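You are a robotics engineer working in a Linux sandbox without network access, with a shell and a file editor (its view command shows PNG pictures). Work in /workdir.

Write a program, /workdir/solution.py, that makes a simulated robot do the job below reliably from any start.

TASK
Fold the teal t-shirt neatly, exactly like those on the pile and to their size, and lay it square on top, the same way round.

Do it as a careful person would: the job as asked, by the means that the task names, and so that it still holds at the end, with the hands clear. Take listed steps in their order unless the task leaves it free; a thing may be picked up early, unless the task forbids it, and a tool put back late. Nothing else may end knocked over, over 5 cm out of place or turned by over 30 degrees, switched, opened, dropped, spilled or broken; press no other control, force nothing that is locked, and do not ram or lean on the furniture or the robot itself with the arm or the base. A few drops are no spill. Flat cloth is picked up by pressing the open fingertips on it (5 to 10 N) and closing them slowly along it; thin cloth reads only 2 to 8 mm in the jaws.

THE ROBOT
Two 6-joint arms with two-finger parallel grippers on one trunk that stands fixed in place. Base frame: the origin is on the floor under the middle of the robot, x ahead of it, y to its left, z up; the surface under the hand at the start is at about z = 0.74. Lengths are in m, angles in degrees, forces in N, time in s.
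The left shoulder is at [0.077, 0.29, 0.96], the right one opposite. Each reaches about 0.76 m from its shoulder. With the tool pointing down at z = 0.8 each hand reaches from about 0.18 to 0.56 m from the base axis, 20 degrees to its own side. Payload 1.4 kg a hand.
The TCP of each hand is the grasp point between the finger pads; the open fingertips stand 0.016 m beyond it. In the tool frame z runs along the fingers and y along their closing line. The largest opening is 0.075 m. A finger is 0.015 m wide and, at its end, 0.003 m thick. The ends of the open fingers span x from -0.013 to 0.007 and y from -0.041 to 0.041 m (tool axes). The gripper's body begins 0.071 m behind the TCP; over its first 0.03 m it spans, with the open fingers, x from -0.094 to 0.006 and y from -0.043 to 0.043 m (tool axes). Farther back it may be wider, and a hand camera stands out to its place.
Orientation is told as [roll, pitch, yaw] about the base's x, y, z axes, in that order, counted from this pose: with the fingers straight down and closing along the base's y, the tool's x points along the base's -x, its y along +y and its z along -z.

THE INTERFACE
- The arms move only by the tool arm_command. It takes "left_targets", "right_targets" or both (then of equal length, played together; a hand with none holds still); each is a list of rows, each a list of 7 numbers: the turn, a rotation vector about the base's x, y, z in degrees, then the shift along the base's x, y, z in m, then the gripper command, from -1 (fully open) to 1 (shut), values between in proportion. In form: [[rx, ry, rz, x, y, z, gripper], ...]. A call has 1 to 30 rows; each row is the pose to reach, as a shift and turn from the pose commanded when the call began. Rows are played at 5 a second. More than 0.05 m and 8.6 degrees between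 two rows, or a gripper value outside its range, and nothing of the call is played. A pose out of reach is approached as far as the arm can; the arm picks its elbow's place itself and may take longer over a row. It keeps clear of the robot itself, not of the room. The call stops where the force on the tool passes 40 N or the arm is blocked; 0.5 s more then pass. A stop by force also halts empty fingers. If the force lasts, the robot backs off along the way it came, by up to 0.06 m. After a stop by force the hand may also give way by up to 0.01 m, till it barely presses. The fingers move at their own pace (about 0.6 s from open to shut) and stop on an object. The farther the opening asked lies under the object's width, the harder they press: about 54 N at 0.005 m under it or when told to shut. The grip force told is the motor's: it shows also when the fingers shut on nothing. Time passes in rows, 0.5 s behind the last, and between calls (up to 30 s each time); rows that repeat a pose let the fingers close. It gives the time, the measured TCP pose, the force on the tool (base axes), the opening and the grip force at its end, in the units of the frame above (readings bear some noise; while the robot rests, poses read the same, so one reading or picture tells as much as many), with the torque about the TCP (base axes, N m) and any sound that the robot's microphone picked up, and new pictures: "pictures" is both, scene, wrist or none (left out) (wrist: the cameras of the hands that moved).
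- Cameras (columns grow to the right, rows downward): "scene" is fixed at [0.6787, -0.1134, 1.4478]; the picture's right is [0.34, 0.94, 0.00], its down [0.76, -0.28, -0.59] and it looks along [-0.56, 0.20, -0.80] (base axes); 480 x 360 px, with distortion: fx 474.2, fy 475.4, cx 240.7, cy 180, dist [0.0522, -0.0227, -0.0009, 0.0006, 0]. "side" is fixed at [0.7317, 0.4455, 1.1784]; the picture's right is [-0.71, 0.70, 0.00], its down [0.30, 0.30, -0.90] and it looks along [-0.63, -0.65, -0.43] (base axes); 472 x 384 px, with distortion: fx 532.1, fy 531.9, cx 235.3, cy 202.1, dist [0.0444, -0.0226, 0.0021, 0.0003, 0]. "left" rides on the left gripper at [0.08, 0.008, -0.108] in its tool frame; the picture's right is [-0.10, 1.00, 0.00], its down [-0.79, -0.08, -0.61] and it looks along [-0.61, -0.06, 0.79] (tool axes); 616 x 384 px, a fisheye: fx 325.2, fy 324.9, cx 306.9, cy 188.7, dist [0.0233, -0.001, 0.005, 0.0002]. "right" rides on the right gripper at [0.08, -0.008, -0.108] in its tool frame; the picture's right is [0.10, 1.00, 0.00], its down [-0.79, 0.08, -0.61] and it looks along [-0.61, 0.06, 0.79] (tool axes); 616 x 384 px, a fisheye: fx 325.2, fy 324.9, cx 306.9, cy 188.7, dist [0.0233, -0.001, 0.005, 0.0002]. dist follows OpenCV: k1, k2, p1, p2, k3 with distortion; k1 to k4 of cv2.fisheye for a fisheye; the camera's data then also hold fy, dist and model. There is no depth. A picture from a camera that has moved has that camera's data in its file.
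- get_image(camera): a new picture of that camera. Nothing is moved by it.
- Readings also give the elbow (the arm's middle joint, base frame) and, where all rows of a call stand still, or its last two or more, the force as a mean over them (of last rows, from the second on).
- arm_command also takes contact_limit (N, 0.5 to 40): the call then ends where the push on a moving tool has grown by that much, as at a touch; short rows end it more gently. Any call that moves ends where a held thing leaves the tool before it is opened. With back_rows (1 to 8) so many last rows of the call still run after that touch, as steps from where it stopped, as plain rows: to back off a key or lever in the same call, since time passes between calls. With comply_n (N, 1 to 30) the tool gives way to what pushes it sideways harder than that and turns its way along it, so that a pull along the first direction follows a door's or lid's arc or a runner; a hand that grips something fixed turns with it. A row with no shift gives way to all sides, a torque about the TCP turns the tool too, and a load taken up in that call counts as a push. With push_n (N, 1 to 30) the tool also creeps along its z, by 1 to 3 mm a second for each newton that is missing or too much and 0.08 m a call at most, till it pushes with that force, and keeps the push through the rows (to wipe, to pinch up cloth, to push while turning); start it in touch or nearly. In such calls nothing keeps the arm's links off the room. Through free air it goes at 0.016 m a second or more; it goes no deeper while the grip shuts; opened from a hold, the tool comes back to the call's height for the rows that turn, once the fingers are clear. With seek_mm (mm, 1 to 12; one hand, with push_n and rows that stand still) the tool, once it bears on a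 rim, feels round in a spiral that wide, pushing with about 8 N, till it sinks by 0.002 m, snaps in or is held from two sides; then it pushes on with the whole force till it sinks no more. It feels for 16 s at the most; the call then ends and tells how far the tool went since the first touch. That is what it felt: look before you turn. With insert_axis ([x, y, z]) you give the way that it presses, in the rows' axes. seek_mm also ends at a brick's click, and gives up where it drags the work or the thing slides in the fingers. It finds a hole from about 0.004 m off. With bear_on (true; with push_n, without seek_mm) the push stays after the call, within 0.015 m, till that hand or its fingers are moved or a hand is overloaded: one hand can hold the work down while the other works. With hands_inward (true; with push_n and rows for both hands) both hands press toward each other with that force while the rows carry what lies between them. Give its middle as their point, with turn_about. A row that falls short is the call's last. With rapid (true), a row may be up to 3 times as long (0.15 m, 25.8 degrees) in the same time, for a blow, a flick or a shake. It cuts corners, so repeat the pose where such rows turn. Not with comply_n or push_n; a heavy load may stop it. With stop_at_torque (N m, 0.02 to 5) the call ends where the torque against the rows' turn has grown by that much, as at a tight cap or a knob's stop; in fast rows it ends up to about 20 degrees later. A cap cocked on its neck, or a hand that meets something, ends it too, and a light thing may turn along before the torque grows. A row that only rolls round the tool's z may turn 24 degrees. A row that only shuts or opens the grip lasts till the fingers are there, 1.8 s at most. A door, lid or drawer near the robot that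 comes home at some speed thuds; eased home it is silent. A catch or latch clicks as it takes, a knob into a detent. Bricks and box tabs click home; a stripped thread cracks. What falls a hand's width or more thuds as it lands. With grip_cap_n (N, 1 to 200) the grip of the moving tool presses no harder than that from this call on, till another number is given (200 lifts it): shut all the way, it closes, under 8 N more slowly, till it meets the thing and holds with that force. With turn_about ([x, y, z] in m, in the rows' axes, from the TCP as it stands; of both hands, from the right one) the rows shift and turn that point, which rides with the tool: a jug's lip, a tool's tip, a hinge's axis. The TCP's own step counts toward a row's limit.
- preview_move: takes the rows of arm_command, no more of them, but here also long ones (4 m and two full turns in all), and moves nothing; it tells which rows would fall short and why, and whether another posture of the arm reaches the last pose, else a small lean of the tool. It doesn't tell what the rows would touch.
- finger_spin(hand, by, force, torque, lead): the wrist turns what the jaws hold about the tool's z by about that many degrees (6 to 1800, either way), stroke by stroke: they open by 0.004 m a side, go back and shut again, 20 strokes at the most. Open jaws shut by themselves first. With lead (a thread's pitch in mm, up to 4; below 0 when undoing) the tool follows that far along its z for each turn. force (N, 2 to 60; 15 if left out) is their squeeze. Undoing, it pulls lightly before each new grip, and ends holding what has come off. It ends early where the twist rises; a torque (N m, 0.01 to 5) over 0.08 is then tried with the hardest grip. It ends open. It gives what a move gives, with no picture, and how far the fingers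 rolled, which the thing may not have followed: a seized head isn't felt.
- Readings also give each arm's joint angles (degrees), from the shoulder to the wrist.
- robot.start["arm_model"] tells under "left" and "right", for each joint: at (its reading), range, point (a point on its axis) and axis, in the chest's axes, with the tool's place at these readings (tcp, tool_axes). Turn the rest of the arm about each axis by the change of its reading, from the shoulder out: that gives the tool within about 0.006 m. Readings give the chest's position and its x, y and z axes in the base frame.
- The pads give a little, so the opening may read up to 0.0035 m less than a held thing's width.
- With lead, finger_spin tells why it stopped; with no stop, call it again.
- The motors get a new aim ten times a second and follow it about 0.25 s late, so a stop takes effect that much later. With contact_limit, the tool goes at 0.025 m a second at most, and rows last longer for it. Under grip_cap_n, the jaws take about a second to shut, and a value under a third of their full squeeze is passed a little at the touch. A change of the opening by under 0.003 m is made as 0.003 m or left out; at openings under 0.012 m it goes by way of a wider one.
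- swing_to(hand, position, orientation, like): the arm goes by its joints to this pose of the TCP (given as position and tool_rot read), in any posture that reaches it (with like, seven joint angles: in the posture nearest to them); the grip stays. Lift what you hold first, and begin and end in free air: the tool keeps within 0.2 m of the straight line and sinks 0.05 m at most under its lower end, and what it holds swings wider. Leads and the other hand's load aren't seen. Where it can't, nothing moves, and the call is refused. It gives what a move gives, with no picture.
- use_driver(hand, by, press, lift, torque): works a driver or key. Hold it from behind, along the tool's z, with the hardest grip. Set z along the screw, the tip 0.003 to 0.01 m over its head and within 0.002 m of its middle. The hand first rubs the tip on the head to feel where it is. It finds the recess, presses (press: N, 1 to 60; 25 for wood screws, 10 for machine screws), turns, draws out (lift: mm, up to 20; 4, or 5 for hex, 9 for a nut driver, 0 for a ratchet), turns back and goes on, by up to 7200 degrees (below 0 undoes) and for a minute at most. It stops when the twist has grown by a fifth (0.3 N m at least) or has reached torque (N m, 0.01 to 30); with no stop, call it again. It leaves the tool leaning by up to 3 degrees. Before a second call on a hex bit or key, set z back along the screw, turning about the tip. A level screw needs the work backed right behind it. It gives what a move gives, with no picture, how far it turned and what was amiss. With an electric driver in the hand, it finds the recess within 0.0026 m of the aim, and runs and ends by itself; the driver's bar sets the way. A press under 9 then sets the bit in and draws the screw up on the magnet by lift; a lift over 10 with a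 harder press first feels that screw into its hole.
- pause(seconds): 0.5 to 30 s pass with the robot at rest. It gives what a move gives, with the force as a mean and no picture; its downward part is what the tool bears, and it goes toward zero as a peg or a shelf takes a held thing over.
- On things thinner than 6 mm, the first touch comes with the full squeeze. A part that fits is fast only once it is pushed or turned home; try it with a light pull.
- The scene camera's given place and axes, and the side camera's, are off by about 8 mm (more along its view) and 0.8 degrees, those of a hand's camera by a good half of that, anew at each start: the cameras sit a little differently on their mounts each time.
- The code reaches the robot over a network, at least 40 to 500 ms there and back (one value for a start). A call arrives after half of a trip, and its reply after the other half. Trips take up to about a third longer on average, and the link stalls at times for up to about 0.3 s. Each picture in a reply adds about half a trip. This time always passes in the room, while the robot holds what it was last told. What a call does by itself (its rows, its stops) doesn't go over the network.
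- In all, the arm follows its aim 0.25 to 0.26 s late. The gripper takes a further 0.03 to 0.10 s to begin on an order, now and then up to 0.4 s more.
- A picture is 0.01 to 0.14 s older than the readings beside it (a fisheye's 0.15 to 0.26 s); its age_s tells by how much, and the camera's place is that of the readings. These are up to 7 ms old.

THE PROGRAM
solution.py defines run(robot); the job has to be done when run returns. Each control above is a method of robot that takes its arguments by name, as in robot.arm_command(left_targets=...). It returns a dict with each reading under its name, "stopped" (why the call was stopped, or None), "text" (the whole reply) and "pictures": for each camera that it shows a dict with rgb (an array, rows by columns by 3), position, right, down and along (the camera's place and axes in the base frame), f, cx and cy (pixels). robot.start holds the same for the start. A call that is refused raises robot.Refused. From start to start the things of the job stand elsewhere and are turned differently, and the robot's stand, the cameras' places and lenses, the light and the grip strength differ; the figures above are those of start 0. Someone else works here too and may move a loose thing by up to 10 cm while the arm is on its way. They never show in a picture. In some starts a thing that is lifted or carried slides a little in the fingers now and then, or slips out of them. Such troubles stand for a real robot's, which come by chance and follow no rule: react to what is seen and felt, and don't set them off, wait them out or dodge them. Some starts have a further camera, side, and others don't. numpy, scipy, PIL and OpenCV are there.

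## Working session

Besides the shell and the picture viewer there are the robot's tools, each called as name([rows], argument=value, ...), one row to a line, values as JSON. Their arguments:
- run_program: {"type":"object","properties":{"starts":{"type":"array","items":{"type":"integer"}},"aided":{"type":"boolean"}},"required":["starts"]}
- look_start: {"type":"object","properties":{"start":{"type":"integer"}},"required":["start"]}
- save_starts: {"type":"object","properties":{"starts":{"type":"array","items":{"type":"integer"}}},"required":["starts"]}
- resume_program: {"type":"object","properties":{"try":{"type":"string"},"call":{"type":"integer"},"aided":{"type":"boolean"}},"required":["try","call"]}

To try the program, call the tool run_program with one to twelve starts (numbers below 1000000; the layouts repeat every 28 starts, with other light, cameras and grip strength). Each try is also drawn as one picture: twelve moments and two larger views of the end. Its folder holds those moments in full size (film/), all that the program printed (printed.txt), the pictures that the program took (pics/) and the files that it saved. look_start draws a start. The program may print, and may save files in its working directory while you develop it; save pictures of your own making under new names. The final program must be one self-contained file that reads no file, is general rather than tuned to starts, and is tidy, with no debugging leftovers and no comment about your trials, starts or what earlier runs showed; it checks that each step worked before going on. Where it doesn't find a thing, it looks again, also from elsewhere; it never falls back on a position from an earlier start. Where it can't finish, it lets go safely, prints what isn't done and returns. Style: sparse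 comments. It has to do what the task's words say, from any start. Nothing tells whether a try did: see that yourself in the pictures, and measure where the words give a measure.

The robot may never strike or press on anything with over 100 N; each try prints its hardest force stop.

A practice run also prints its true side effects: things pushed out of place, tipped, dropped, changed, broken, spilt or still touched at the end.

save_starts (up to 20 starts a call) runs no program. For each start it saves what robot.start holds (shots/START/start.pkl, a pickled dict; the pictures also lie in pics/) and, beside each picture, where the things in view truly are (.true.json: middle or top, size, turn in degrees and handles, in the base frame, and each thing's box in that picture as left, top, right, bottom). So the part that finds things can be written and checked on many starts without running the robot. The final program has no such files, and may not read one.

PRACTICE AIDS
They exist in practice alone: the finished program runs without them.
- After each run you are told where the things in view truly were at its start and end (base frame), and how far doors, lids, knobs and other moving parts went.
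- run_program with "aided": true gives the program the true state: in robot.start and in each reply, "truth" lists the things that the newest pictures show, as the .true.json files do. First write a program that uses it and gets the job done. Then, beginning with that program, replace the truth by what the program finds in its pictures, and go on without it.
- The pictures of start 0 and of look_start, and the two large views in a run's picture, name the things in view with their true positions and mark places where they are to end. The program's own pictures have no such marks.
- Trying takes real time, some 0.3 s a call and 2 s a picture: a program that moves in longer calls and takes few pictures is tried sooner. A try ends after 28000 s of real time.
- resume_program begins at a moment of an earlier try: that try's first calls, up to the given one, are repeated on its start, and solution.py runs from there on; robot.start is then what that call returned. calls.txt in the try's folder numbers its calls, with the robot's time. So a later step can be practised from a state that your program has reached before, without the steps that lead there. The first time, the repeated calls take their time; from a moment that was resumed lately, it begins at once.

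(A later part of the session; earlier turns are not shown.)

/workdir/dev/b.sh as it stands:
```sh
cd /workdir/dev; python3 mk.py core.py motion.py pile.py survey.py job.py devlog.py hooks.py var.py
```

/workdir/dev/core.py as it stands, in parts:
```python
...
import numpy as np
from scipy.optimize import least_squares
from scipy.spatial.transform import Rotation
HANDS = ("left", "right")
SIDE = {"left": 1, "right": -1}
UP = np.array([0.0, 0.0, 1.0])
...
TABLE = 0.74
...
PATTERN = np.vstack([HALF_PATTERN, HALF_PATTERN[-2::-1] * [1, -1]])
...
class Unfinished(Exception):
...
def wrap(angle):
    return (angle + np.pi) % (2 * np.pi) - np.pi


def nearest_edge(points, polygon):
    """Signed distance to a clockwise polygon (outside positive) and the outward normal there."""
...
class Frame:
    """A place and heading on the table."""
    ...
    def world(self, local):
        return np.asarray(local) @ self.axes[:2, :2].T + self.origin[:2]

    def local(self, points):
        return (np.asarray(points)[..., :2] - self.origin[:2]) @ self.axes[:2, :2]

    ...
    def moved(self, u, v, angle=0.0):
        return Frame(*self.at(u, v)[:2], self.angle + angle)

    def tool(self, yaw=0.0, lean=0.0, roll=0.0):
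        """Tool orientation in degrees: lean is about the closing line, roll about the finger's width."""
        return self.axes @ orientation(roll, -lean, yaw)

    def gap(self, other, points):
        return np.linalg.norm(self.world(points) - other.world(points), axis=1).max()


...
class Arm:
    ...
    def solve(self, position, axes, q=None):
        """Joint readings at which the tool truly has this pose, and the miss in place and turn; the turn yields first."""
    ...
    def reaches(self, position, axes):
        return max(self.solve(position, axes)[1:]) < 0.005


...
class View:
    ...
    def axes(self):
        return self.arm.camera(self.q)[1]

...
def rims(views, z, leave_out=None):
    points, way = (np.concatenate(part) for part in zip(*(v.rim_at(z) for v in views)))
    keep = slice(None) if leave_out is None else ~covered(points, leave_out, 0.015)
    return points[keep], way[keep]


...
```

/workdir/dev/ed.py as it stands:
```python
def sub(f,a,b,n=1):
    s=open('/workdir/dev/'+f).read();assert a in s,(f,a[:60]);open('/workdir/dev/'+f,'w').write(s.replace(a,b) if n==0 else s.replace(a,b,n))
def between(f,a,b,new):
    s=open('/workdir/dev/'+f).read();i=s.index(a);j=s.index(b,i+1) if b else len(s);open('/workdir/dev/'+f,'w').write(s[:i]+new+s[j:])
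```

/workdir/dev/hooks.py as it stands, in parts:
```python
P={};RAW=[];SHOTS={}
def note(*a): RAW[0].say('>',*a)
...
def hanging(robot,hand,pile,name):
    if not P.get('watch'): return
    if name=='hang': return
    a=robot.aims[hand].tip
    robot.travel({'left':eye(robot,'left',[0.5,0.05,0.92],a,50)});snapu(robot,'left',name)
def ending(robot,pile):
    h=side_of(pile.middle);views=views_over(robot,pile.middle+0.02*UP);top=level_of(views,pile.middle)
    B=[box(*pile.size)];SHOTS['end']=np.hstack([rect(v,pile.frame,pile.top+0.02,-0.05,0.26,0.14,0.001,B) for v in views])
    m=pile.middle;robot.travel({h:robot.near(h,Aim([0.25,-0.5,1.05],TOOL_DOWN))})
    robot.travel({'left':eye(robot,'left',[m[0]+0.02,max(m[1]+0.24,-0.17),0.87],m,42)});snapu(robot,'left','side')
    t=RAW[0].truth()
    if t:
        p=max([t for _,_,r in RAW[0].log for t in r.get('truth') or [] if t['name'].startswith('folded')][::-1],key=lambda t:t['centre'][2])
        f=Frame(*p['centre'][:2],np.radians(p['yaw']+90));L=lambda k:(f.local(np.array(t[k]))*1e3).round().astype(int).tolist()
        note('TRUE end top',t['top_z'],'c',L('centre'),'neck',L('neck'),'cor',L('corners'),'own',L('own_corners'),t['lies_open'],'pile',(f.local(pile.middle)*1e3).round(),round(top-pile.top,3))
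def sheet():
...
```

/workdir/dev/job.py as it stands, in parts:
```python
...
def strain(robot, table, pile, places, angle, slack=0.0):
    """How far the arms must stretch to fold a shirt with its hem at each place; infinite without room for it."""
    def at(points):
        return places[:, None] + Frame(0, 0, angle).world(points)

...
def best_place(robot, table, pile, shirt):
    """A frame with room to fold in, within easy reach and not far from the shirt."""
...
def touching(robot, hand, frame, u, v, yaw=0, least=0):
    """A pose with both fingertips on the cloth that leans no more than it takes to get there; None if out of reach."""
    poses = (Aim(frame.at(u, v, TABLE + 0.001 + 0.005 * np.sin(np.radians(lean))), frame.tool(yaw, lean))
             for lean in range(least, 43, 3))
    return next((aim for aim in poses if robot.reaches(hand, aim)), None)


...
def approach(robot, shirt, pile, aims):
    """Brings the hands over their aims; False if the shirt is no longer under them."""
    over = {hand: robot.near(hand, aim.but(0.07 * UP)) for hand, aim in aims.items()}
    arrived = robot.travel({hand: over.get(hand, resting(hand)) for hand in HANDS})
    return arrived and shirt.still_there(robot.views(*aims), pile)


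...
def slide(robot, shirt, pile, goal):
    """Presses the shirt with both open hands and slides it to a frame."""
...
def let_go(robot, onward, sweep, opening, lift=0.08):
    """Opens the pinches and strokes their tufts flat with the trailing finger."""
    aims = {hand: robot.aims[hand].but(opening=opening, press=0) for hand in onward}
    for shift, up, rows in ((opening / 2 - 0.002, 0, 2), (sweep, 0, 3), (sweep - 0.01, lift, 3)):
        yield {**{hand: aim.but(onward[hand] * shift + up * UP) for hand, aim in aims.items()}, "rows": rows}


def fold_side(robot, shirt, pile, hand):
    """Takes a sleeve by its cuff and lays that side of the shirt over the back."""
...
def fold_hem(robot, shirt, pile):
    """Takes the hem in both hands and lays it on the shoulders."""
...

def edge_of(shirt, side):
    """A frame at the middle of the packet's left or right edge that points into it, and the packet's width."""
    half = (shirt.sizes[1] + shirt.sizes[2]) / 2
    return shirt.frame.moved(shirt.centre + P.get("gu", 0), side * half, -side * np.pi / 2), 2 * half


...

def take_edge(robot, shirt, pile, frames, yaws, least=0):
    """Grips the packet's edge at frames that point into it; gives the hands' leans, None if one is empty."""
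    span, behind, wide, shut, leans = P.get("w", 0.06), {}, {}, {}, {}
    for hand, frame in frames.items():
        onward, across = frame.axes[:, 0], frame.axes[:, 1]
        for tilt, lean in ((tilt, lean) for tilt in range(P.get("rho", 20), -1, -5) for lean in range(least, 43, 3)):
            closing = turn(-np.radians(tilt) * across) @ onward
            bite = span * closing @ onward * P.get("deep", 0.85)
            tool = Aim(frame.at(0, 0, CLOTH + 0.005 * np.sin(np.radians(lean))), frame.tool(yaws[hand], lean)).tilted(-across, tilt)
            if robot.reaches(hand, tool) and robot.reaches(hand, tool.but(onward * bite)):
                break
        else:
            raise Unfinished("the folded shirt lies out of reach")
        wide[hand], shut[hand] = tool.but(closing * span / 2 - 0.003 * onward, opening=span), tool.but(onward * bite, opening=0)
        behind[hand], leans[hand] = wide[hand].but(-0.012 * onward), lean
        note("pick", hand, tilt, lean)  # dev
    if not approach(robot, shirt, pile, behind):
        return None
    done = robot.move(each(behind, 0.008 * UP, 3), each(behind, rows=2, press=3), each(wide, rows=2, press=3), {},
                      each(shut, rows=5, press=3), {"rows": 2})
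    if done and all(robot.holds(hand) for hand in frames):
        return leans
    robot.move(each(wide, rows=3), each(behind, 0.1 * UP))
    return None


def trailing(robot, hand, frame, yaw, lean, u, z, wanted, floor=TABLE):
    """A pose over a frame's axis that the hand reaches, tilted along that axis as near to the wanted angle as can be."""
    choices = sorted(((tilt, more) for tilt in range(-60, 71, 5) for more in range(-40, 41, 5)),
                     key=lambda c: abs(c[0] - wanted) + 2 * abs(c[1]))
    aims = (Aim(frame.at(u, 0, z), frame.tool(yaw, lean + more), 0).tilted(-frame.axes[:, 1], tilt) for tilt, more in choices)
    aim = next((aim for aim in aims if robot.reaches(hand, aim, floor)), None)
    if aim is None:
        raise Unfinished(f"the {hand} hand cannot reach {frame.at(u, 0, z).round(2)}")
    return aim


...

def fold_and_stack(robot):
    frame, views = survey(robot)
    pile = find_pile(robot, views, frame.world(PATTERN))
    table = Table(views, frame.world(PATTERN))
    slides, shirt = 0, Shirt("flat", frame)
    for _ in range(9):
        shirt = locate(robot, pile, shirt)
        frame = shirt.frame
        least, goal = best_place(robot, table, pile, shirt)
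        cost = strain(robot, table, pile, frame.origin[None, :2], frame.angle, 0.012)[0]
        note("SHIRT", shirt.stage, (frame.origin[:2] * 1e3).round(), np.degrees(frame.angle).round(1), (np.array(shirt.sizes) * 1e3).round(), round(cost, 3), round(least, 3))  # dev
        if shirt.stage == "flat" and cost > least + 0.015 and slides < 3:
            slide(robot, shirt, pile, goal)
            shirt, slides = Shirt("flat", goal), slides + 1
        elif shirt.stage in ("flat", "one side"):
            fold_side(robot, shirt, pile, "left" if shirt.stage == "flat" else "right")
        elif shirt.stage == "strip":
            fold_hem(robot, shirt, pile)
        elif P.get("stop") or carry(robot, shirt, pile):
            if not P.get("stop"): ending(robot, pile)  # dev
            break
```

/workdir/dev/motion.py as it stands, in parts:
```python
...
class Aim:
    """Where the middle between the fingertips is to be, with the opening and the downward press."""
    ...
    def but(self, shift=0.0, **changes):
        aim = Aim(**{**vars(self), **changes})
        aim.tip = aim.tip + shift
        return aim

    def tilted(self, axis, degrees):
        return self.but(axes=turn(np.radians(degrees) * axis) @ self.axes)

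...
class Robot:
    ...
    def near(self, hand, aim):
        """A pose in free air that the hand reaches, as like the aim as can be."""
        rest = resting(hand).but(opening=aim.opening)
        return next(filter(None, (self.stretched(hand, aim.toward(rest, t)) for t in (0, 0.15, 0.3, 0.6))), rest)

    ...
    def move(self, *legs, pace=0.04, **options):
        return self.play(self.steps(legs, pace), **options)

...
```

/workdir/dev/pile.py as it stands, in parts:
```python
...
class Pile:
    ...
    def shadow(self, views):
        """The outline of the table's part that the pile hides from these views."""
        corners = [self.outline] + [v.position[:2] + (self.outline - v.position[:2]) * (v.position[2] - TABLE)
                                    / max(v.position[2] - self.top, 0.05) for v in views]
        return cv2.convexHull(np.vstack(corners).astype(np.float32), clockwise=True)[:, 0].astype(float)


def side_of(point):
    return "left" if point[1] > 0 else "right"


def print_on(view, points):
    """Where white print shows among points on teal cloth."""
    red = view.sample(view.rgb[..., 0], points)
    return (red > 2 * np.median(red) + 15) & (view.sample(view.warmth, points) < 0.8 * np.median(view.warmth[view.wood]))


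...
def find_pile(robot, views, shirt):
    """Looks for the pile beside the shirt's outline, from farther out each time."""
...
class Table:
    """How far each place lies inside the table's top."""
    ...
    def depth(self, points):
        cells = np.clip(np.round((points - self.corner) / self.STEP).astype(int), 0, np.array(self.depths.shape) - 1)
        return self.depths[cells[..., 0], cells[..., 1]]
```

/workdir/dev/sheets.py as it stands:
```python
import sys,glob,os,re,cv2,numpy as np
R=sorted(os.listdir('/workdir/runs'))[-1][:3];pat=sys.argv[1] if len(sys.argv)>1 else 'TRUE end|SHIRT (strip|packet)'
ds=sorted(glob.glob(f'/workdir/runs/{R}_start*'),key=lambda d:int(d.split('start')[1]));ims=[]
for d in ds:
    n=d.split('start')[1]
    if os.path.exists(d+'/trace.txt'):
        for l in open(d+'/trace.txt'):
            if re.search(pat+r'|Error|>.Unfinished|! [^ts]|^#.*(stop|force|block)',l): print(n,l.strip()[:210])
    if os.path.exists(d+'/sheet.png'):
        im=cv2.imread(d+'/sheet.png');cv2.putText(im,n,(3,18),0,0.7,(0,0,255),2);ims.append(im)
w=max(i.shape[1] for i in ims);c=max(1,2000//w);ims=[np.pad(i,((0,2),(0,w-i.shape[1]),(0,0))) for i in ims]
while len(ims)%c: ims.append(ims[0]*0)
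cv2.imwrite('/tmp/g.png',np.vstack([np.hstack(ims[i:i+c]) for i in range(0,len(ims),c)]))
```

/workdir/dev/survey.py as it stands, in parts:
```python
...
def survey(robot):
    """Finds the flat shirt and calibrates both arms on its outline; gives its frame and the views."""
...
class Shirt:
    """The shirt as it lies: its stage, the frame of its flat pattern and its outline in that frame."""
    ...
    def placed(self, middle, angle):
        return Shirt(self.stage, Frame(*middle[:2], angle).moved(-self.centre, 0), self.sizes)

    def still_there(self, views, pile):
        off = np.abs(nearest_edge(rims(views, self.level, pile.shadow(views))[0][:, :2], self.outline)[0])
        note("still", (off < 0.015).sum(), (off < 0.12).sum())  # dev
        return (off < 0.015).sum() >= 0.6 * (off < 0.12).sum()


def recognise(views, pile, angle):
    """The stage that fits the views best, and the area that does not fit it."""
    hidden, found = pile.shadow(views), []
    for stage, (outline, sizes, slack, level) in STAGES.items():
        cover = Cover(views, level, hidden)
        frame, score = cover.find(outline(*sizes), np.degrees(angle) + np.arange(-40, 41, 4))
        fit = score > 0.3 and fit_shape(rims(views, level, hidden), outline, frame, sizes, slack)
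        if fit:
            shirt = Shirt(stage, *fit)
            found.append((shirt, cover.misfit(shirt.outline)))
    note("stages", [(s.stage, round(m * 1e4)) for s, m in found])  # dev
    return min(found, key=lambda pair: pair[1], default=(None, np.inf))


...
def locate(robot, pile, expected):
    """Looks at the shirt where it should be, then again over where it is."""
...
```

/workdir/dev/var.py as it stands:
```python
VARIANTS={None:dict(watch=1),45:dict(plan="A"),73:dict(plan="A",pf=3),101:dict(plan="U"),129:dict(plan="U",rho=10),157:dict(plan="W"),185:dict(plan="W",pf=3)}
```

View /tmp/a.png

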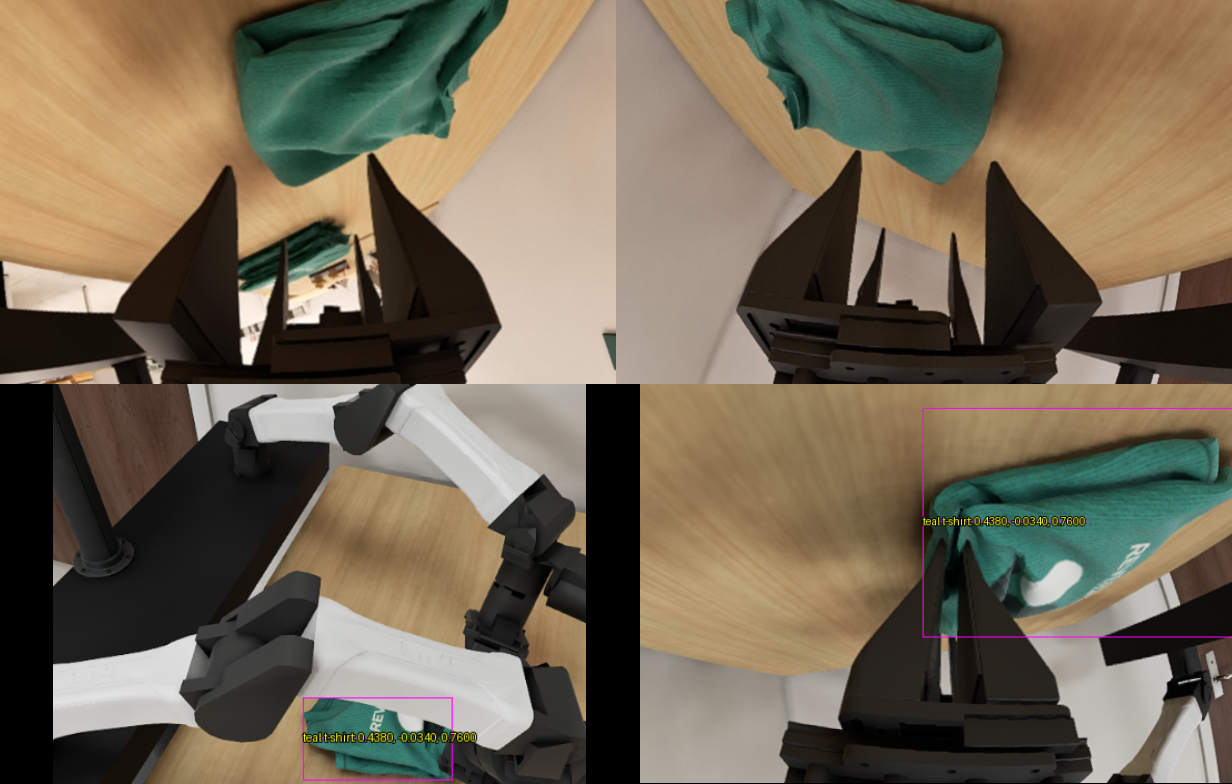

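```bash
cd /workdir/dev && cp job.py old/job_022.py && python3 - <<'E'
from ed import *
between('survey.py','    def still_there','def recognise','''    def still_there(self, views, pile):
        points, way = rims(views, self.level, pile.shadow(views))
        off = np.abs(nearest_edge(points[:, :2], self.outline)[0])
        off = off[(off < 0.12) & (np.linalg.norm(way[:, :2], axis=1) * (self.level - TABLE) < -0.016 * way[:, 2])]
        note("still", (off < 0.015).sum(), len(off))  # dev
        return (off < 0.015).sum() >= 0.6 * len(off)

    def face_up(self, views):
        grid = self.frame.grid(self.centre + np.arange(-0.07, 0.07, 0.002), np.arange(-0.06, 0.06, 0.002), TABLE + 0.025)
        ink = max(print_on(view, grid).mean() for view in views)
        note("ink", round(ink, 3))  # dev
        return ink > 0.03


''')
sub('survey.py','''            return shirt
        expected =''','''            shirt.turned = shirt.stage == "packet" and shirt.face_up(views)
            return shirt
        expected =''')
between('job.py','def edge_of','def take_edge','''def launch_place(robot, table, pile, shirt, hand):
    """The packet as it should lie beside the pile, on the table and in reach, to be drawn up onto it."""
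    side, best = SIDE[hand], (np.inf, None)
    for skew in np.radians(np.arange(-40, 41, 2)):
        line = pile.frame.moved(pile.size[0] / 2, -side * pile.size[1] / 2, skew)
        goal = shirt.placed(line.at(0, -side * (P.get("gap", 0.16) + 0.06 * abs(skew))), line.angle)
        tight = (np.maximum(0.19 - goal.outline[:, 0].min(), 0) + np.maximum(0.005 - table.depth(goal.outline).min(), 0)
                 + np.maximum(0.295 - goal.middle[0], 0))
        far = np.maximum(np.linalg.norm((goal.middle - robot.arms[hand].points[0])[:2]) - 0.49, 0)
        best = min(best, (0.05 * skew ** 2 + far ** 2 + tight, goal), key=lambda pair: pair[0])
    return best[1]


def shove_path(robot, shirt, hand, goal):
    """Poses of the open hand on the packet's middle on its way to a goal; None if out of reach."""
    way, spin = goal.middle - shirt.middle, goal.frame.angle - shirt.frame.angle
    frames = [shirt.placed(shirt.middle + t * way, shirt.frame.angle + t * spin).frame for t in np.linspace(0, 1, 7)]
    best = np.inf, None
    for yaw in range(-180, 180, 15):
        ends = [touching(robot, hand, frame, shirt.centre, 0, yaw) for frame in frames[::6]]
        path = [None] if None in ends else [touching(robot, hand, frame, shirt.centre, 0, yaw) for frame in frames]
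        if None not in path:
            rolls = np.array([robot.arms[hand].solve(aim.tcp, aim.axes)[0][5] for aim in path])
            if np.abs(np.diff(rolls)).max() < 1.5:
                best = min(best, (max(aim.axes[2, 2] for aim in path) + 0.1 * np.abs(rolls).max(), path), key=lambda pair: pair[0])
    return best[1]


def shove(robot, shirt, pile, hand, goal):
    """Presses the packet with one open hand and slides and turns it toward a goal; gives it as it should then lie."""
    spin = wrap(goal.frame.angle - shirt.frame.angle)
    spins = sorted((spin, spin - 2 * np.pi * np.sign(spin)), key=abs)[:1 + (abs(spin) > 2.5)]
    easy = np.array([0.38, 0.03 * SIDE[hand], TABLE])
    halts = [(goal.middle, angle) for angle in spins] + [(easy, angle) for angle in spins + [spin / 2, 0]]
    for middle, angle in halts:
        goal = shirt.placed(middle, shirt.frame.angle + angle)
        path = shove_path(robot, shirt, hand, goal)
        if path:
            break
    else:
        raise Unfinished("the folded shirt lies out of reach")
    note("shove", (middle * 1e3).round(), np.degrees(angle).round(), [int(np.degrees(np.arccos(min(1, -a.axes[2, 2])))) for a in path])  # dev
    path = [aim.but(P.get("thick", 0.008) * UP, press=P.get("pf", 3)) for aim in path]
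    if not approach(robot, shirt, pile, {hand: path[0].but(press=0)}):
        return shirt
    robot.move({hand: path[0].but(0.02 * UP, press=0), "rows": 2}, {hand: path[0], "rows": 3}, {},
               *[{hand: aim} for aim in path[1:]], {}, pace=0.02)
    now = robot.aims[hand].but(press=0)
    robot.move({hand: now.but(0.01 * UP), "rows": 2}, {hand: robot.near(hand, now.but(0.09 * UP))})
    return goal


''')
between('job.py','def trailing','def fold_and_stack','''def trailing(robot, hand, frame, yaw, lean, u, z, wanted, floor=TABLE, spare=0.0):
    """A pose over a frame's axis that the hand reaches, tilted along that axis as near to the wanted angle as can be."""
    choices = sorted(((tilt, more) for tilt in range(-60, 71, 5) for more in range(-40, 41, 5)),
                     key=lambda c: abs(c[0] - wanted) + 2 * abs(c[1]))
    aims = (Aim(frame.at(u, 0, z), frame.tool(yaw, lean + more), 0).tilted(-frame.axes[:, 1], tilt) for tilt, more in choices)
    back = spare * (UP / 2 - frame.axes[:, 0])
    aim = next((aim for aim in aims if robot.reaches(hand, aim, floor) and robot.reaches(hand, aim.but(back), floor)), None)
    if aim is None:
        raise Unfinished(f"the {hand} hand cannot reach {frame.at(u, 0, z).round(2)}")
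    return aim


def turn_over(robot, shirt, pile):
    """Lifts the packet by the corners of its fold and lays it on its other face; gives it as it should then lie."""
    crease, low = shirt.sizes[:2]
    across = {hand: side * (low - P.get("cin", 0.025)) for hand, side in SIDE.items()}
    frames = {hand: shirt.frame.moved(crease, v) for hand, v in across.items()}
    yaws = {hand: -90 * side for hand, side in SIDE.items()}
    goal = shirt.placed(shirt.frame.at(2 * crease - shirt.centre + 0.02, 0), shirt.frame.angle + np.pi)
    legs = [{hand: trailing(robot, hand, frames[hand], yaws[hand], 33, u, TABLE + z, tilt) for hand in HANDS}
            for u, z, tilt in ((0.04, 0.03, 20), (0.0, 0.13, 15))]
    ends = {hand: goal.frame.moved(crease, -v) for hand, v in across.items()}
    legs += [{hand: trailing(robot, hand, ends[hand], -yaws[hand], 33, u, TABLE + z, tilt, spare=0.04 * (u < 0.05)) for hand in HANDS}
             for u, z, tilt in P.get("flip", ((0.16, .23, 0), (.24, .24, 0), (.24, .20, 5), (.20, .13, 15), (.13, .06, 20), (.07, .035, 20), (.015, .02, 20)))]
    if not take_edge(robot, shirt, pile, frames, yaws, 33):
        return shirt
    robot.move(*legs)
    robot.move(*let_go(robot, dict.fromkeys(HANDS, -goal.frame.axes[:, 0]), 0.035, 0.035))
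    return goal


def haul(robot, shirt, pile, hand):
    """Drags the packet by its edge up onto the pile; False if the hand found nothing to hold."""
    side, half = SIDE[hand], (shirt.sizes[1] + shirt.sizes[2]) / 2
    first = shirt.frame.moved(shirt.centre + P.get("gu", 0), 0, -side * np.pi / 2)
    last = pile.frame.moved(pile.size[0] / 2 + P.get("gu", 0), 0, -side * np.pi / 2)
    leans = take_edge(robot, shirt, pile, {hand: first.moved(-half, 0)}, {hand: 90 * side})
    if not leans:
        return False
    length = np.linalg.norm(last.origin - first.origin)
    track = CubicHermiteSpline([0, 1], [first.origin, last.origin], [-length * first.axes[:, 0], -length * last.axes[:, 0]])
    path = []
    for t, z, tilt in P.get("up", [(0.04, -.03, 20), (.12, .03, 25), (.3, .08, 30), (.55, .075, 35), (.8, .05, 35), (1, .025, 35)]):
        frame = Frame(*track(t)[:2], np.arctan2(*-track(t, 1)[1::-1]))
        path.append(trailing(robot, hand, frame, 90 * side, leans[hand], P.get("gin", 0.015) - half + 0.03 * (t < 0.1), pile.top + z, tilt, pile.top, 0.035 * (t == 1)))
    note("haul", [np.degrees(np.arcsin(a.axes[:, 2] @ last.axes[:, :2])).round().tolist() for a in path])  # dev
    if P.get("watch"):  # dev
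        robot.move(*[{hand: aim} for aim in path[:-2]], pace=P.get("pace", 0.03))  # dev
        hanging(robot, hand, pile, "ready")  # dev
        path = path[-2:]  # dev
    robot.move(*[{hand: aim} for aim in path], pace=P.get("pace", 0.03))
    robot.move(*let_go(robot, {hand: -last.axes[:, 0]}, 0.03, 0.035, 0.06))
    return True


''')
between('job.py','def fold_and_stack',None,'''def fold_and_stack(robot):
    frame, views = survey(robot)
    pile = find_pile(robot, views, frame.world(PATTERN))
    table = Table(views, frame.world(PATTERN))
    slides, shirt, hand = 0, Shirt("flat", frame), side_of(pile.middle)
    for _ in range(14):
        shirt = locate(robot, pile, shirt)
        frame = shirt.frame
        note("SHIRT", shirt.stage, (shirt.middle[:2] * 1e3).round(), np.degrees(frame.angle).round(1), (np.array(shirt.sizes) * 1e3).round())  # dev
        if shirt.stage == "flat":
            least, goal = best_place(robot, table, pile, shirt)
            if strain(robot, table, pile, frame.origin[None, :2], frame.angle, 0.012)[0] > least + 0.015 and slides < 3:
                slide(robot, shirt, pile, goal)
                shirt, slides = Shirt("flat", goal), slides + 1
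            else:
                fold_side(robot, shirt, pile, "left")
        elif shirt.stage == "one side":
            fold_side(robot, shirt, pile, "right")
        elif shirt.stage == "strip":
            fold_hem(robot, shirt, pile)
        elif not shirt.turned:
            shirt = turn_over(robot, shirt, pile)
        else:
            goal = launch_place(robot, table, pile, shirt, hand)
            note("launch", np.degrees(goal.frame.angle - pile.frame.angle).round(), (goal.frame.gap(frame, shirt.shape) * 1e3).round())  # dev
            if goal.frame.gap(frame, shirt.shape) > 0.04:
                shirt = shove(robot, shirt, pile, hand, goal)
            elif haul(robot, shirt, pile, hand):
                ending(robot, pile)  # dev
                break
''')
sub('core.py','from scipy.optimize','from scipy.interpolate import CubicHermiteSpline\nfrom scipy.optimize')
sub('hooks.py',"'pile',(f.local(pile.middle)*1e3).round(),round(top-pile.top,3))","'moved',(f.local(np.array(max([t for t in RAW[0].start['truth']+RAW[0].log[17][2].get('truth',[]) if t['name'].startswith('folded')],key=lambda t:t['centre'][2])['centre']))*-1e3).round())")
open('var.py','w').write('VARIANTS={None:dict(watch=1)}\n')
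E
./b.sh
```

```text
40 keys
```

run_program(starts=[0,1,2,10,17,25], aided=true)

```text
start 0: the program ran to its end; ended at 265 s after 106 calls; force stops 6, the hardest at 40 N; side effects: none; picture: runs/023_start0/film.png
truly, at the start (base frame, m): teal t-shirt middle [0.448, 0.027, 0.742], its own corners (two of the hem, then the upper outer ends) [[0.228, -0.154, 0.742], [0.206, 0.178, 0.742], [0.545, 0.287, 0.743], [0.58, -0.217, 0.743]], the middle of its top edge [0.65, 0.041, 0.742], 100% lying open; folded teal t-shirt middle [0.368, -0.428, 0.792], turned -64.0 degrees; folded teal t-shirt middle [0.378, -0.43, 0.771], turned -63.0 degrees; folded teal t-shirt middle [0.37, -0.428, 0.75], turned -66.0 degrees
truly, at the end (base frame, m): teal t-shirt middle [0.31, -0.173, 0.756], its own corners (two of the hem, then the upper outer ends) [[0.324, -0.081, 0.742], [0.407, -0.211, 0.751], [0.359, -0.135, 0.75], [0.355, -0.2, 0.75]], the middle of its top edge [0.412, -0.105, 0.742], 27% lying open; folded teal t-shirt middle [0.368, -0.428, 0.792], turned -64.0 degrees; folded teal t-shirt middle [0.378, -0.43, 0.771], turned -63.0 degrees; folded teal t-shirt middle [0.37, -0.428, 0.75], turned -66.0 degrees

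start 1: the program ran to its end; ended at 218 s after 92 calls; force stops 2, the hardest at 40 N; side effects: none; picture: runs/023_start1/film.png
truly, at the start (base frame, m): teal t-shirt middle [0.503, 0.077, 0.742], its own corners (two of the hem, then the upper outer ends) [[0.309, -0.132, 0.742], [0.243, 0.195, 0.742], [0.566, 0.347, 0.743], [0.665, -0.148, 0.743]], the middle of its top edge [0.702, 0.117, 0.742], 100% lying open; folded teal t-shirt middle [0.385, -0.306, 0.792], turned -118.0 degrees; folded teal t-shirt middle [0.391, -0.308, 0.771], turned -117.0 degrees; folded teal t-shirt middle [0.388, -0.301, 0.75], turned -119.0 degrees
truly, at the end (base frame, m): teal t-shirt middle [0.38, -0.305, 0.816], its own corners (two of the hem, then the upper outer ends) [[0.48, -0.253, 0.794], [0.394, -0.415, 0.811], [0.435, -0.315, 0.815], [0.409, -0.356, 0.808]], the middle of its top edge [0.475, -0.378, 0.804], 30% lying open; folded teal t-shirt middle [0.391, -0.308, 0.771], turned -117.0 degrees; folded teal t-shirt middle [0.388, -0.301, 0.75], turned -119.0 degrees; folded teal t-shirt middle [0.381, -0.322, 0.792], turned -116.0 degrees

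start 2: the program ran to its end; ended at 299 s after 77 calls; force stops 0; side effects: none; picture: runs/023_start2/film.png
truly, at the start (base frame, m): teal t-shirt middle [0.555, 0.153, 0.742], its own corners (two of the hem, then the upper outer ends) [[0.351, -0.046, 0.742], [0.301, 0.283, 0.742], [0.631, 0.419, 0.743], [0.706, -0.08, 0.743]], the middle of its top edge [0.756, 0.183, 0.742], 100% lying open; folded teal t-shirt middle [0.562, -0.273, 0.792], turned -106.0 degrees; folded teal t-shirt middle [0.571, -0.281, 0.771], turned -105.0 degrees; folded teal t-shirt middle [0.566, -0.273, 0.75], turned -107.0 degrees
truly, at the end (base frame, m): teal t-shirt middle [0.425, 0.132, 0.756], its own corners (two of the hem, then the upper outer ends) [[0.332, 0.077, 0.75], [0.365, 0.212, 0.749], [0.373, 0.12, 0.75], [0.365, 0.17, 0.747]], the middle of its top edge [0.318, 0.095, 0.742], 27% lying open; folded teal t-shirt middle [0.562, -0.273, 0.792], turned -106.0 degrees; folded teal t-shirt middle [0.566, -0.273, 0.75], turned -107.0 degrees; folded teal t-shirt middle [0.571, -0.281, 0.771], turned -105.0 degrees

start 10: the program ran to its end; ended at 199 s after 81 calls; force stops 2, the hardest at 40 N; side effects: none; picture: runs/023_start10/film.png
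truly, at the start (base frame, m): teal t-shirt middle [0.484, 0.074, 0.742], its own corners (two of the hem, then the upper outer ends) [[0.213, -0.015, 0.742], [0.313, 0.302, 0.742], [0.669, 0.28, 0.743], [0.517, -0.201, 0.743]], the middle of its top edge [0.677, 0.013, 0.742], 100% lying open; folded teal t-shirt middle [0.34, -0.431, 0.792], turned -76.0 degrees; folded teal t-shirt middle [0.351, -0.427, 0.771], turned -75.0 degrees; folded teal t-shirt middle [0.344, -0.422, 0.75], turned -77.0 degrees
truly, at the end (base frame, m): teal t-shirt middle [0.327, -0.427, 0.811], its own corners (two of the hem, then the upper outer ends) [[0.383, -0.324, 0.776], [0.421, -0.474, 0.807], [0.363, -0.414, 0.811], [0.382, -0.461, 0.816]], the middle of its top edge [0.437, -0.4, 0.804], 29% lying open; folded teal t-shirt middle [0.346, -0.455, 0.792], turned -70.0 degrees; folded teal t-shirt middle [0.352, -0.431, 0.771], turned -74.0 degrees; folded teal t-shirt middle [0.344, -0.423, 0.75], turned -77.0 degrees

start 17: the program ran to its end; ended at 278 s after 106 calls; force stops 4, the hardest at 40 N; side effects: none; picture: runs/023_start17/film.png
truly, at the start (base frame, m): teal t-shirt middle [0.448, 0.002, 0.742], its own corners (two of the hem, then the upper outer ends) [[0.203, -0.143, 0.742], [0.232, 0.189, 0.742], [0.585, 0.243, 0.743], [0.54, -0.259, 0.743]], the middle of its top edge [0.65, -0.016, 0.742], 100% lying open; folded teal t-shirt middle [0.407, -0.444, 0.792], turned -76.0 degrees; folded teal t-shirt middle [0.419, -0.44, 0.771], turned -75.0 degrees; folded teal t-shirt middle [0.412, -0.434, 0.75], turned -77.0 degrees
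truly, at the end (base frame, m): teal t-shirt middle [0.336, -0.203, 0.753], its own corners (two of the hem, then the upper outer ends) [[0.36, -0.104, 0.741], [0.442, -0.25, 0.746], [0.395, -0.161, 0.752], [0.392, -0.219, 0.746]], the middle of its top edge [0.453, -0.165, 0.742], 30% lying open; folded teal t-shirt middle [0.407, -0.444, 0.792], turned -76.0 degrees; folded teal t-shirt middle [0.419, -0.44, 0.771], turned -75.0 degrees; folded teal t-shirt middle [0.412, -0.434, 0.75], turned -77.0 degrees

start 25: the program ran to its end; ended at 205 s after 75 calls; force stops 0; side effects: none; picture: runs/023_start25/film.png
truly, at the start (base frame, m): teal t-shirt middle [0.423, -0.094, 0.742], its own corners (two of the hem, then the upper outer ends) [[0.223, -0.298, 0.742], [0.167, 0.031, 0.742], [0.493, 0.174, 0.743], [0.579, -0.323, 0.743]], the middle of its top edge [0.623, -0.06, 0.742], 100% lying open; folded teal t-shirt middle [0.469, -0.533, 0.792], turned -109.0 degrees; folded teal t-shirt middle [0.477, -0.54, 0.771], turned -107.0 degrees; folded teal t-shirt middle [0.472, -0.531, 0.75], turned -110.0 degrees
truly, at the end (base frame, m): teal t-shirt middle [0.469, -0.533, 0.814], its own corners (two of the hem, then the upper outer ends) [[0.576, -0.491, 0.812], [0.492, -0.624, 0.805], [0.519, -0.54, 0.811], [0.496, -0.586, 0.808]], the middle of its top edge [0.566, -0.603, 0.804], 32% lying open; folded teal t-shirt middle [0.468, -0.538, 0.792], turned -108.0 degrees; folded teal t-shirt middle [0.477, -0.54, 0.771], turned -107.0 degrees; folded teal t-shirt middle [0.472, -0.531, 0.75], turned -110.0 degrees
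```

```bash
cd /workdir/dev && sed -i 's/|! \[^ts\]|^#.\*(stop|force|block)//' sheets.py && python3 sheets.py '^> (TRUE end|shove|SHIRT packet|launch)|^#.*stopped' | cut -c1-170 | awk '{k=$1 $2 $3; c[k]++; if (c[k]<=4) print}'
```

```text
0 > SHIRT packet [545.  13.] 1.3 [220.  88.  89.  -1.]
0 #49 arm_command t=123.3 wall 11 stopped in row 10 (right hand): the force on the tool passed its limit at 40 N (the readings are from after the stop); the commanded pos
0 > SHIRT packet [545.  12.] 1.4 [217.  89.  94.  -6.]
0 #55 arm_command t=136.4 wall 8 stopped in row 10 (right hand): the force on the tool passed its limit at 40 N (the readings are from after the stop); the commanded pose
0 > SHIRT packet [544.  12.] 1.5 [216.  89.  94.  -3.]
0 #61 arm_command t=149.7 wall 10 stopped in row 10 (right hand): the force on the tool passed its limit at 40 N (the readings are from after the stop); the commanded pos
0 > SHIRT packet [543.  11.] 1.7 [215.  89.  94.  -2.]
0 #67 arm_command t=162.9 wall 10 stopped in row 10 (right hand): the force on the tool passed its limit at 40 N (the readings are from after the stop); the commanded pos
0 #73 arm_command t=176.1 wall 9 stopped in row 10 (right hand): the force on the tool passed its limit at 40 N (the readings are from after the stop); the commanded pose
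0 #79 arm_command t=189.7 wall 16 stopped in row 13 (left hand): the force on the tool passed its limit at 40 N (the readings are from after the stop); the commanded pose
0 > launch -20.0 456.0
0 > shove [ 300. -172.  740.] -178.0 [0, 0, 0, 0, 0, 0, 0]
0 > launch -22.0 95.0
0 > shove [ 306. -169.  740.] -34.0 [0, 0, 0, 0, 0, 0, 0]
0 > launch -22.0 72.0
0 > shove [ 306. -169.  740.] -26.0 [0, 0, 0, 0, 0, 0, 0]
1 > SHIRT packet [564. 100.] -3.5 [229.  92.  94.  -2.]
1 #48 arm_command t=111.1 wall 10 stopped in row 11 (right hand): the force on the tool passed its limit at 40 N (the readings are from after the stop); the commanded pos
1 > SHIRT packet [566.  98.] -5.0 [231.  93.  97.  -5.]
1 #54 arm_command t=122.5 wall 9 stopped in row 10 (right hand): the force on the tool passed its limit at 40 N (the readings are from after the stop); the commanded pose
1 > SHIRT packet [563.  98.] -5.2 [228.  92.  98.  -2.]
1 > SHIRT packet [389. 108.] 176.8 [249.  96. 107.  -2.]
1 > launch 0.0 481.0
1 > shove [494. -82. 740.] 156.0 [2, 6, 6, 2, 0, 0, 0]
1 > launch 0.0 40.0
1 > shove [494. -82. 740.] 6.0 [0, 0, 0, 0, 0, 0, 0]
1 > launch 0.0 19.0
1 > TRUE end top 0.852 c [-8, 15] neck [109, -9] cor [[82, -107], [104, 101], [-79, 112], [-80, -62]] own [[59, 105], [52, -78], [45, 30], [40, -18]] 0.3 moved [  3. -16.
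2 > SHIRT packet [592. 160.] 4.3 [225.  93. 100.   0.]
2 > SHIRT packet [426. 143.] 193.0 [202.  91.  99.  15.]
2 > launch 16.0 494.0
2 > shove [380. -30. 740.] 169.0 [38, 14, 6, 0, 0, 0, 0]
2 > SHIRT packet [421. 139.] 191.7 [217.  86. 101.   9.]
2 > launch 16.0 489.0
2 > shove [380. -30. 740.] 171.0 [32, 12, 6, 0, 0, 0, 0]
2 > SHIRT packet [422. 138.] 190.7 [214.  84. 102.  14.]
2 > launch 16.0 492.0
2 > shove [380. -30. 740.] 172.0 [36, 11, 6, 0, 0, 0, 0]
2 > launch 16.0 493.0
2 > shove [380. -30. 740.] 172.0 [39, 12, 6, 0, 0, 0, 0]
10 > SHIRT packet [587.  65.] -15.3 [229.  92.  94.  -8.]
10 #43 arm_command t=105.1 wall 9 stopped in row 10 (right hand): the force on the tool passed its limit at 40 N (the readings are from after the stop); the commanded pos
10 > SHIRT packet [584.  63.] -16.4 [228.  88.  95.  -8.]
10 #49 arm_command t=117.1 wall 9 stopped in row 10 (right hand): the force on the tool passed its limit at 40 N (the readings are from after the stop); the commanded pos
10 > SHIRT packet [580.  63.] -17.7 [228.  89.  94.  -8.]
10 > SHIRT packet [428. 121.] 163.4 [230.  92. 111.  -1.]
10 > launch -8.0 575.0
10 > shove [ 298. -182.  740.] -157.0 [21, 8, 0, 0, 0, 0, 0]
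10 > launch -8.0 4.0
10 > TRUE end top 0.836 c [-8, 33] neck [104, 21] cor [[-111, -45], [76, -77], [98, 119], [-88, 129]] own [[80, 110], [64, -44], [30, 33], [32, -18]] 0.29 moved [ -3. -25
17 > SHIRT packet [550.   4.] -1.4 [222.  96.  95.   1.]
17 #49 arm_command t=126.8 wall 14 stopped in row 11 (right hand): the force on the tool passed its limit at 40 N (the readings are from after the stop); the commanded po
17 > SHIRT packet [554.   3.] -2.1 [221.  99.  98.   1.]
17 #55 arm_command t=140.4 wall 11 stopped in row 10 (right hand): the force on the tool passed its limit at 40 N (the readings are from after the stop); the commanded po
17 > SHIRT packet [553.   2.] -2.1 [219.  99.  99.  -1.]
17 #61 arm_command t=153.7 wall 9 stopped in row 10 (right hand): the force on the tool passed its limit at 40 N (the readings are from after the stop); the commanded pos
17 > SHIRT packet [553.   2.] -2.4 [219.  99.  99.   1.]
17 #67 arm_command t=167.5 wall 11 stopped in row 12 (left hand): the force on the tool passed its limit at 40 N (the readings are from after the stop); the commanded pos
17 > launch 0.0 499.0
17 > shove [ 337. -201.  740.] -171.0 [0, 0, 0, 0, 0, 0, 0]
17 > launch 0.0 99.0
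17 > shove [ 337. -201.  740.] -34.0 [0, 0, 0, 0, 0, 0, 0]
17 > launch 0.0 101.0
17 > shove [ 337. -201.  740.] -35.0 [0, 0, 0, 0, 0, 0, 0]
17 > launch 0.0 98.0
17 > shove [ 337. -201.  740.] -34.0 [0, 0, 0, 0, 0, 0, 0]
25 > SHIRT packet [548. -36.] 1.8 [227.  94.  93.   1.]
25 > SHIRT packet [373. -38.] 181.9 [220.  91. 110.   3.]
25 > launch 0.0 595.0
25 > shove [ 542. -292.  740.] 160.0 [0, 0, 0, 0, 0, 0, 0]
25 > SHIRT packet [ 541. -288.] 334.6 [212.  98. 105.  -7.]
25 > launch 0.0 23.0
25 > TRUE end top 0.839 c [-1, 5] neck [113, -32] cor [[78, -114], [122, 75], [-78, 114], [-113, -64]] own [[88, 78], [49, -74], [49, 14], [41, -37]] 0.32 moved [ 1. -5.]
```

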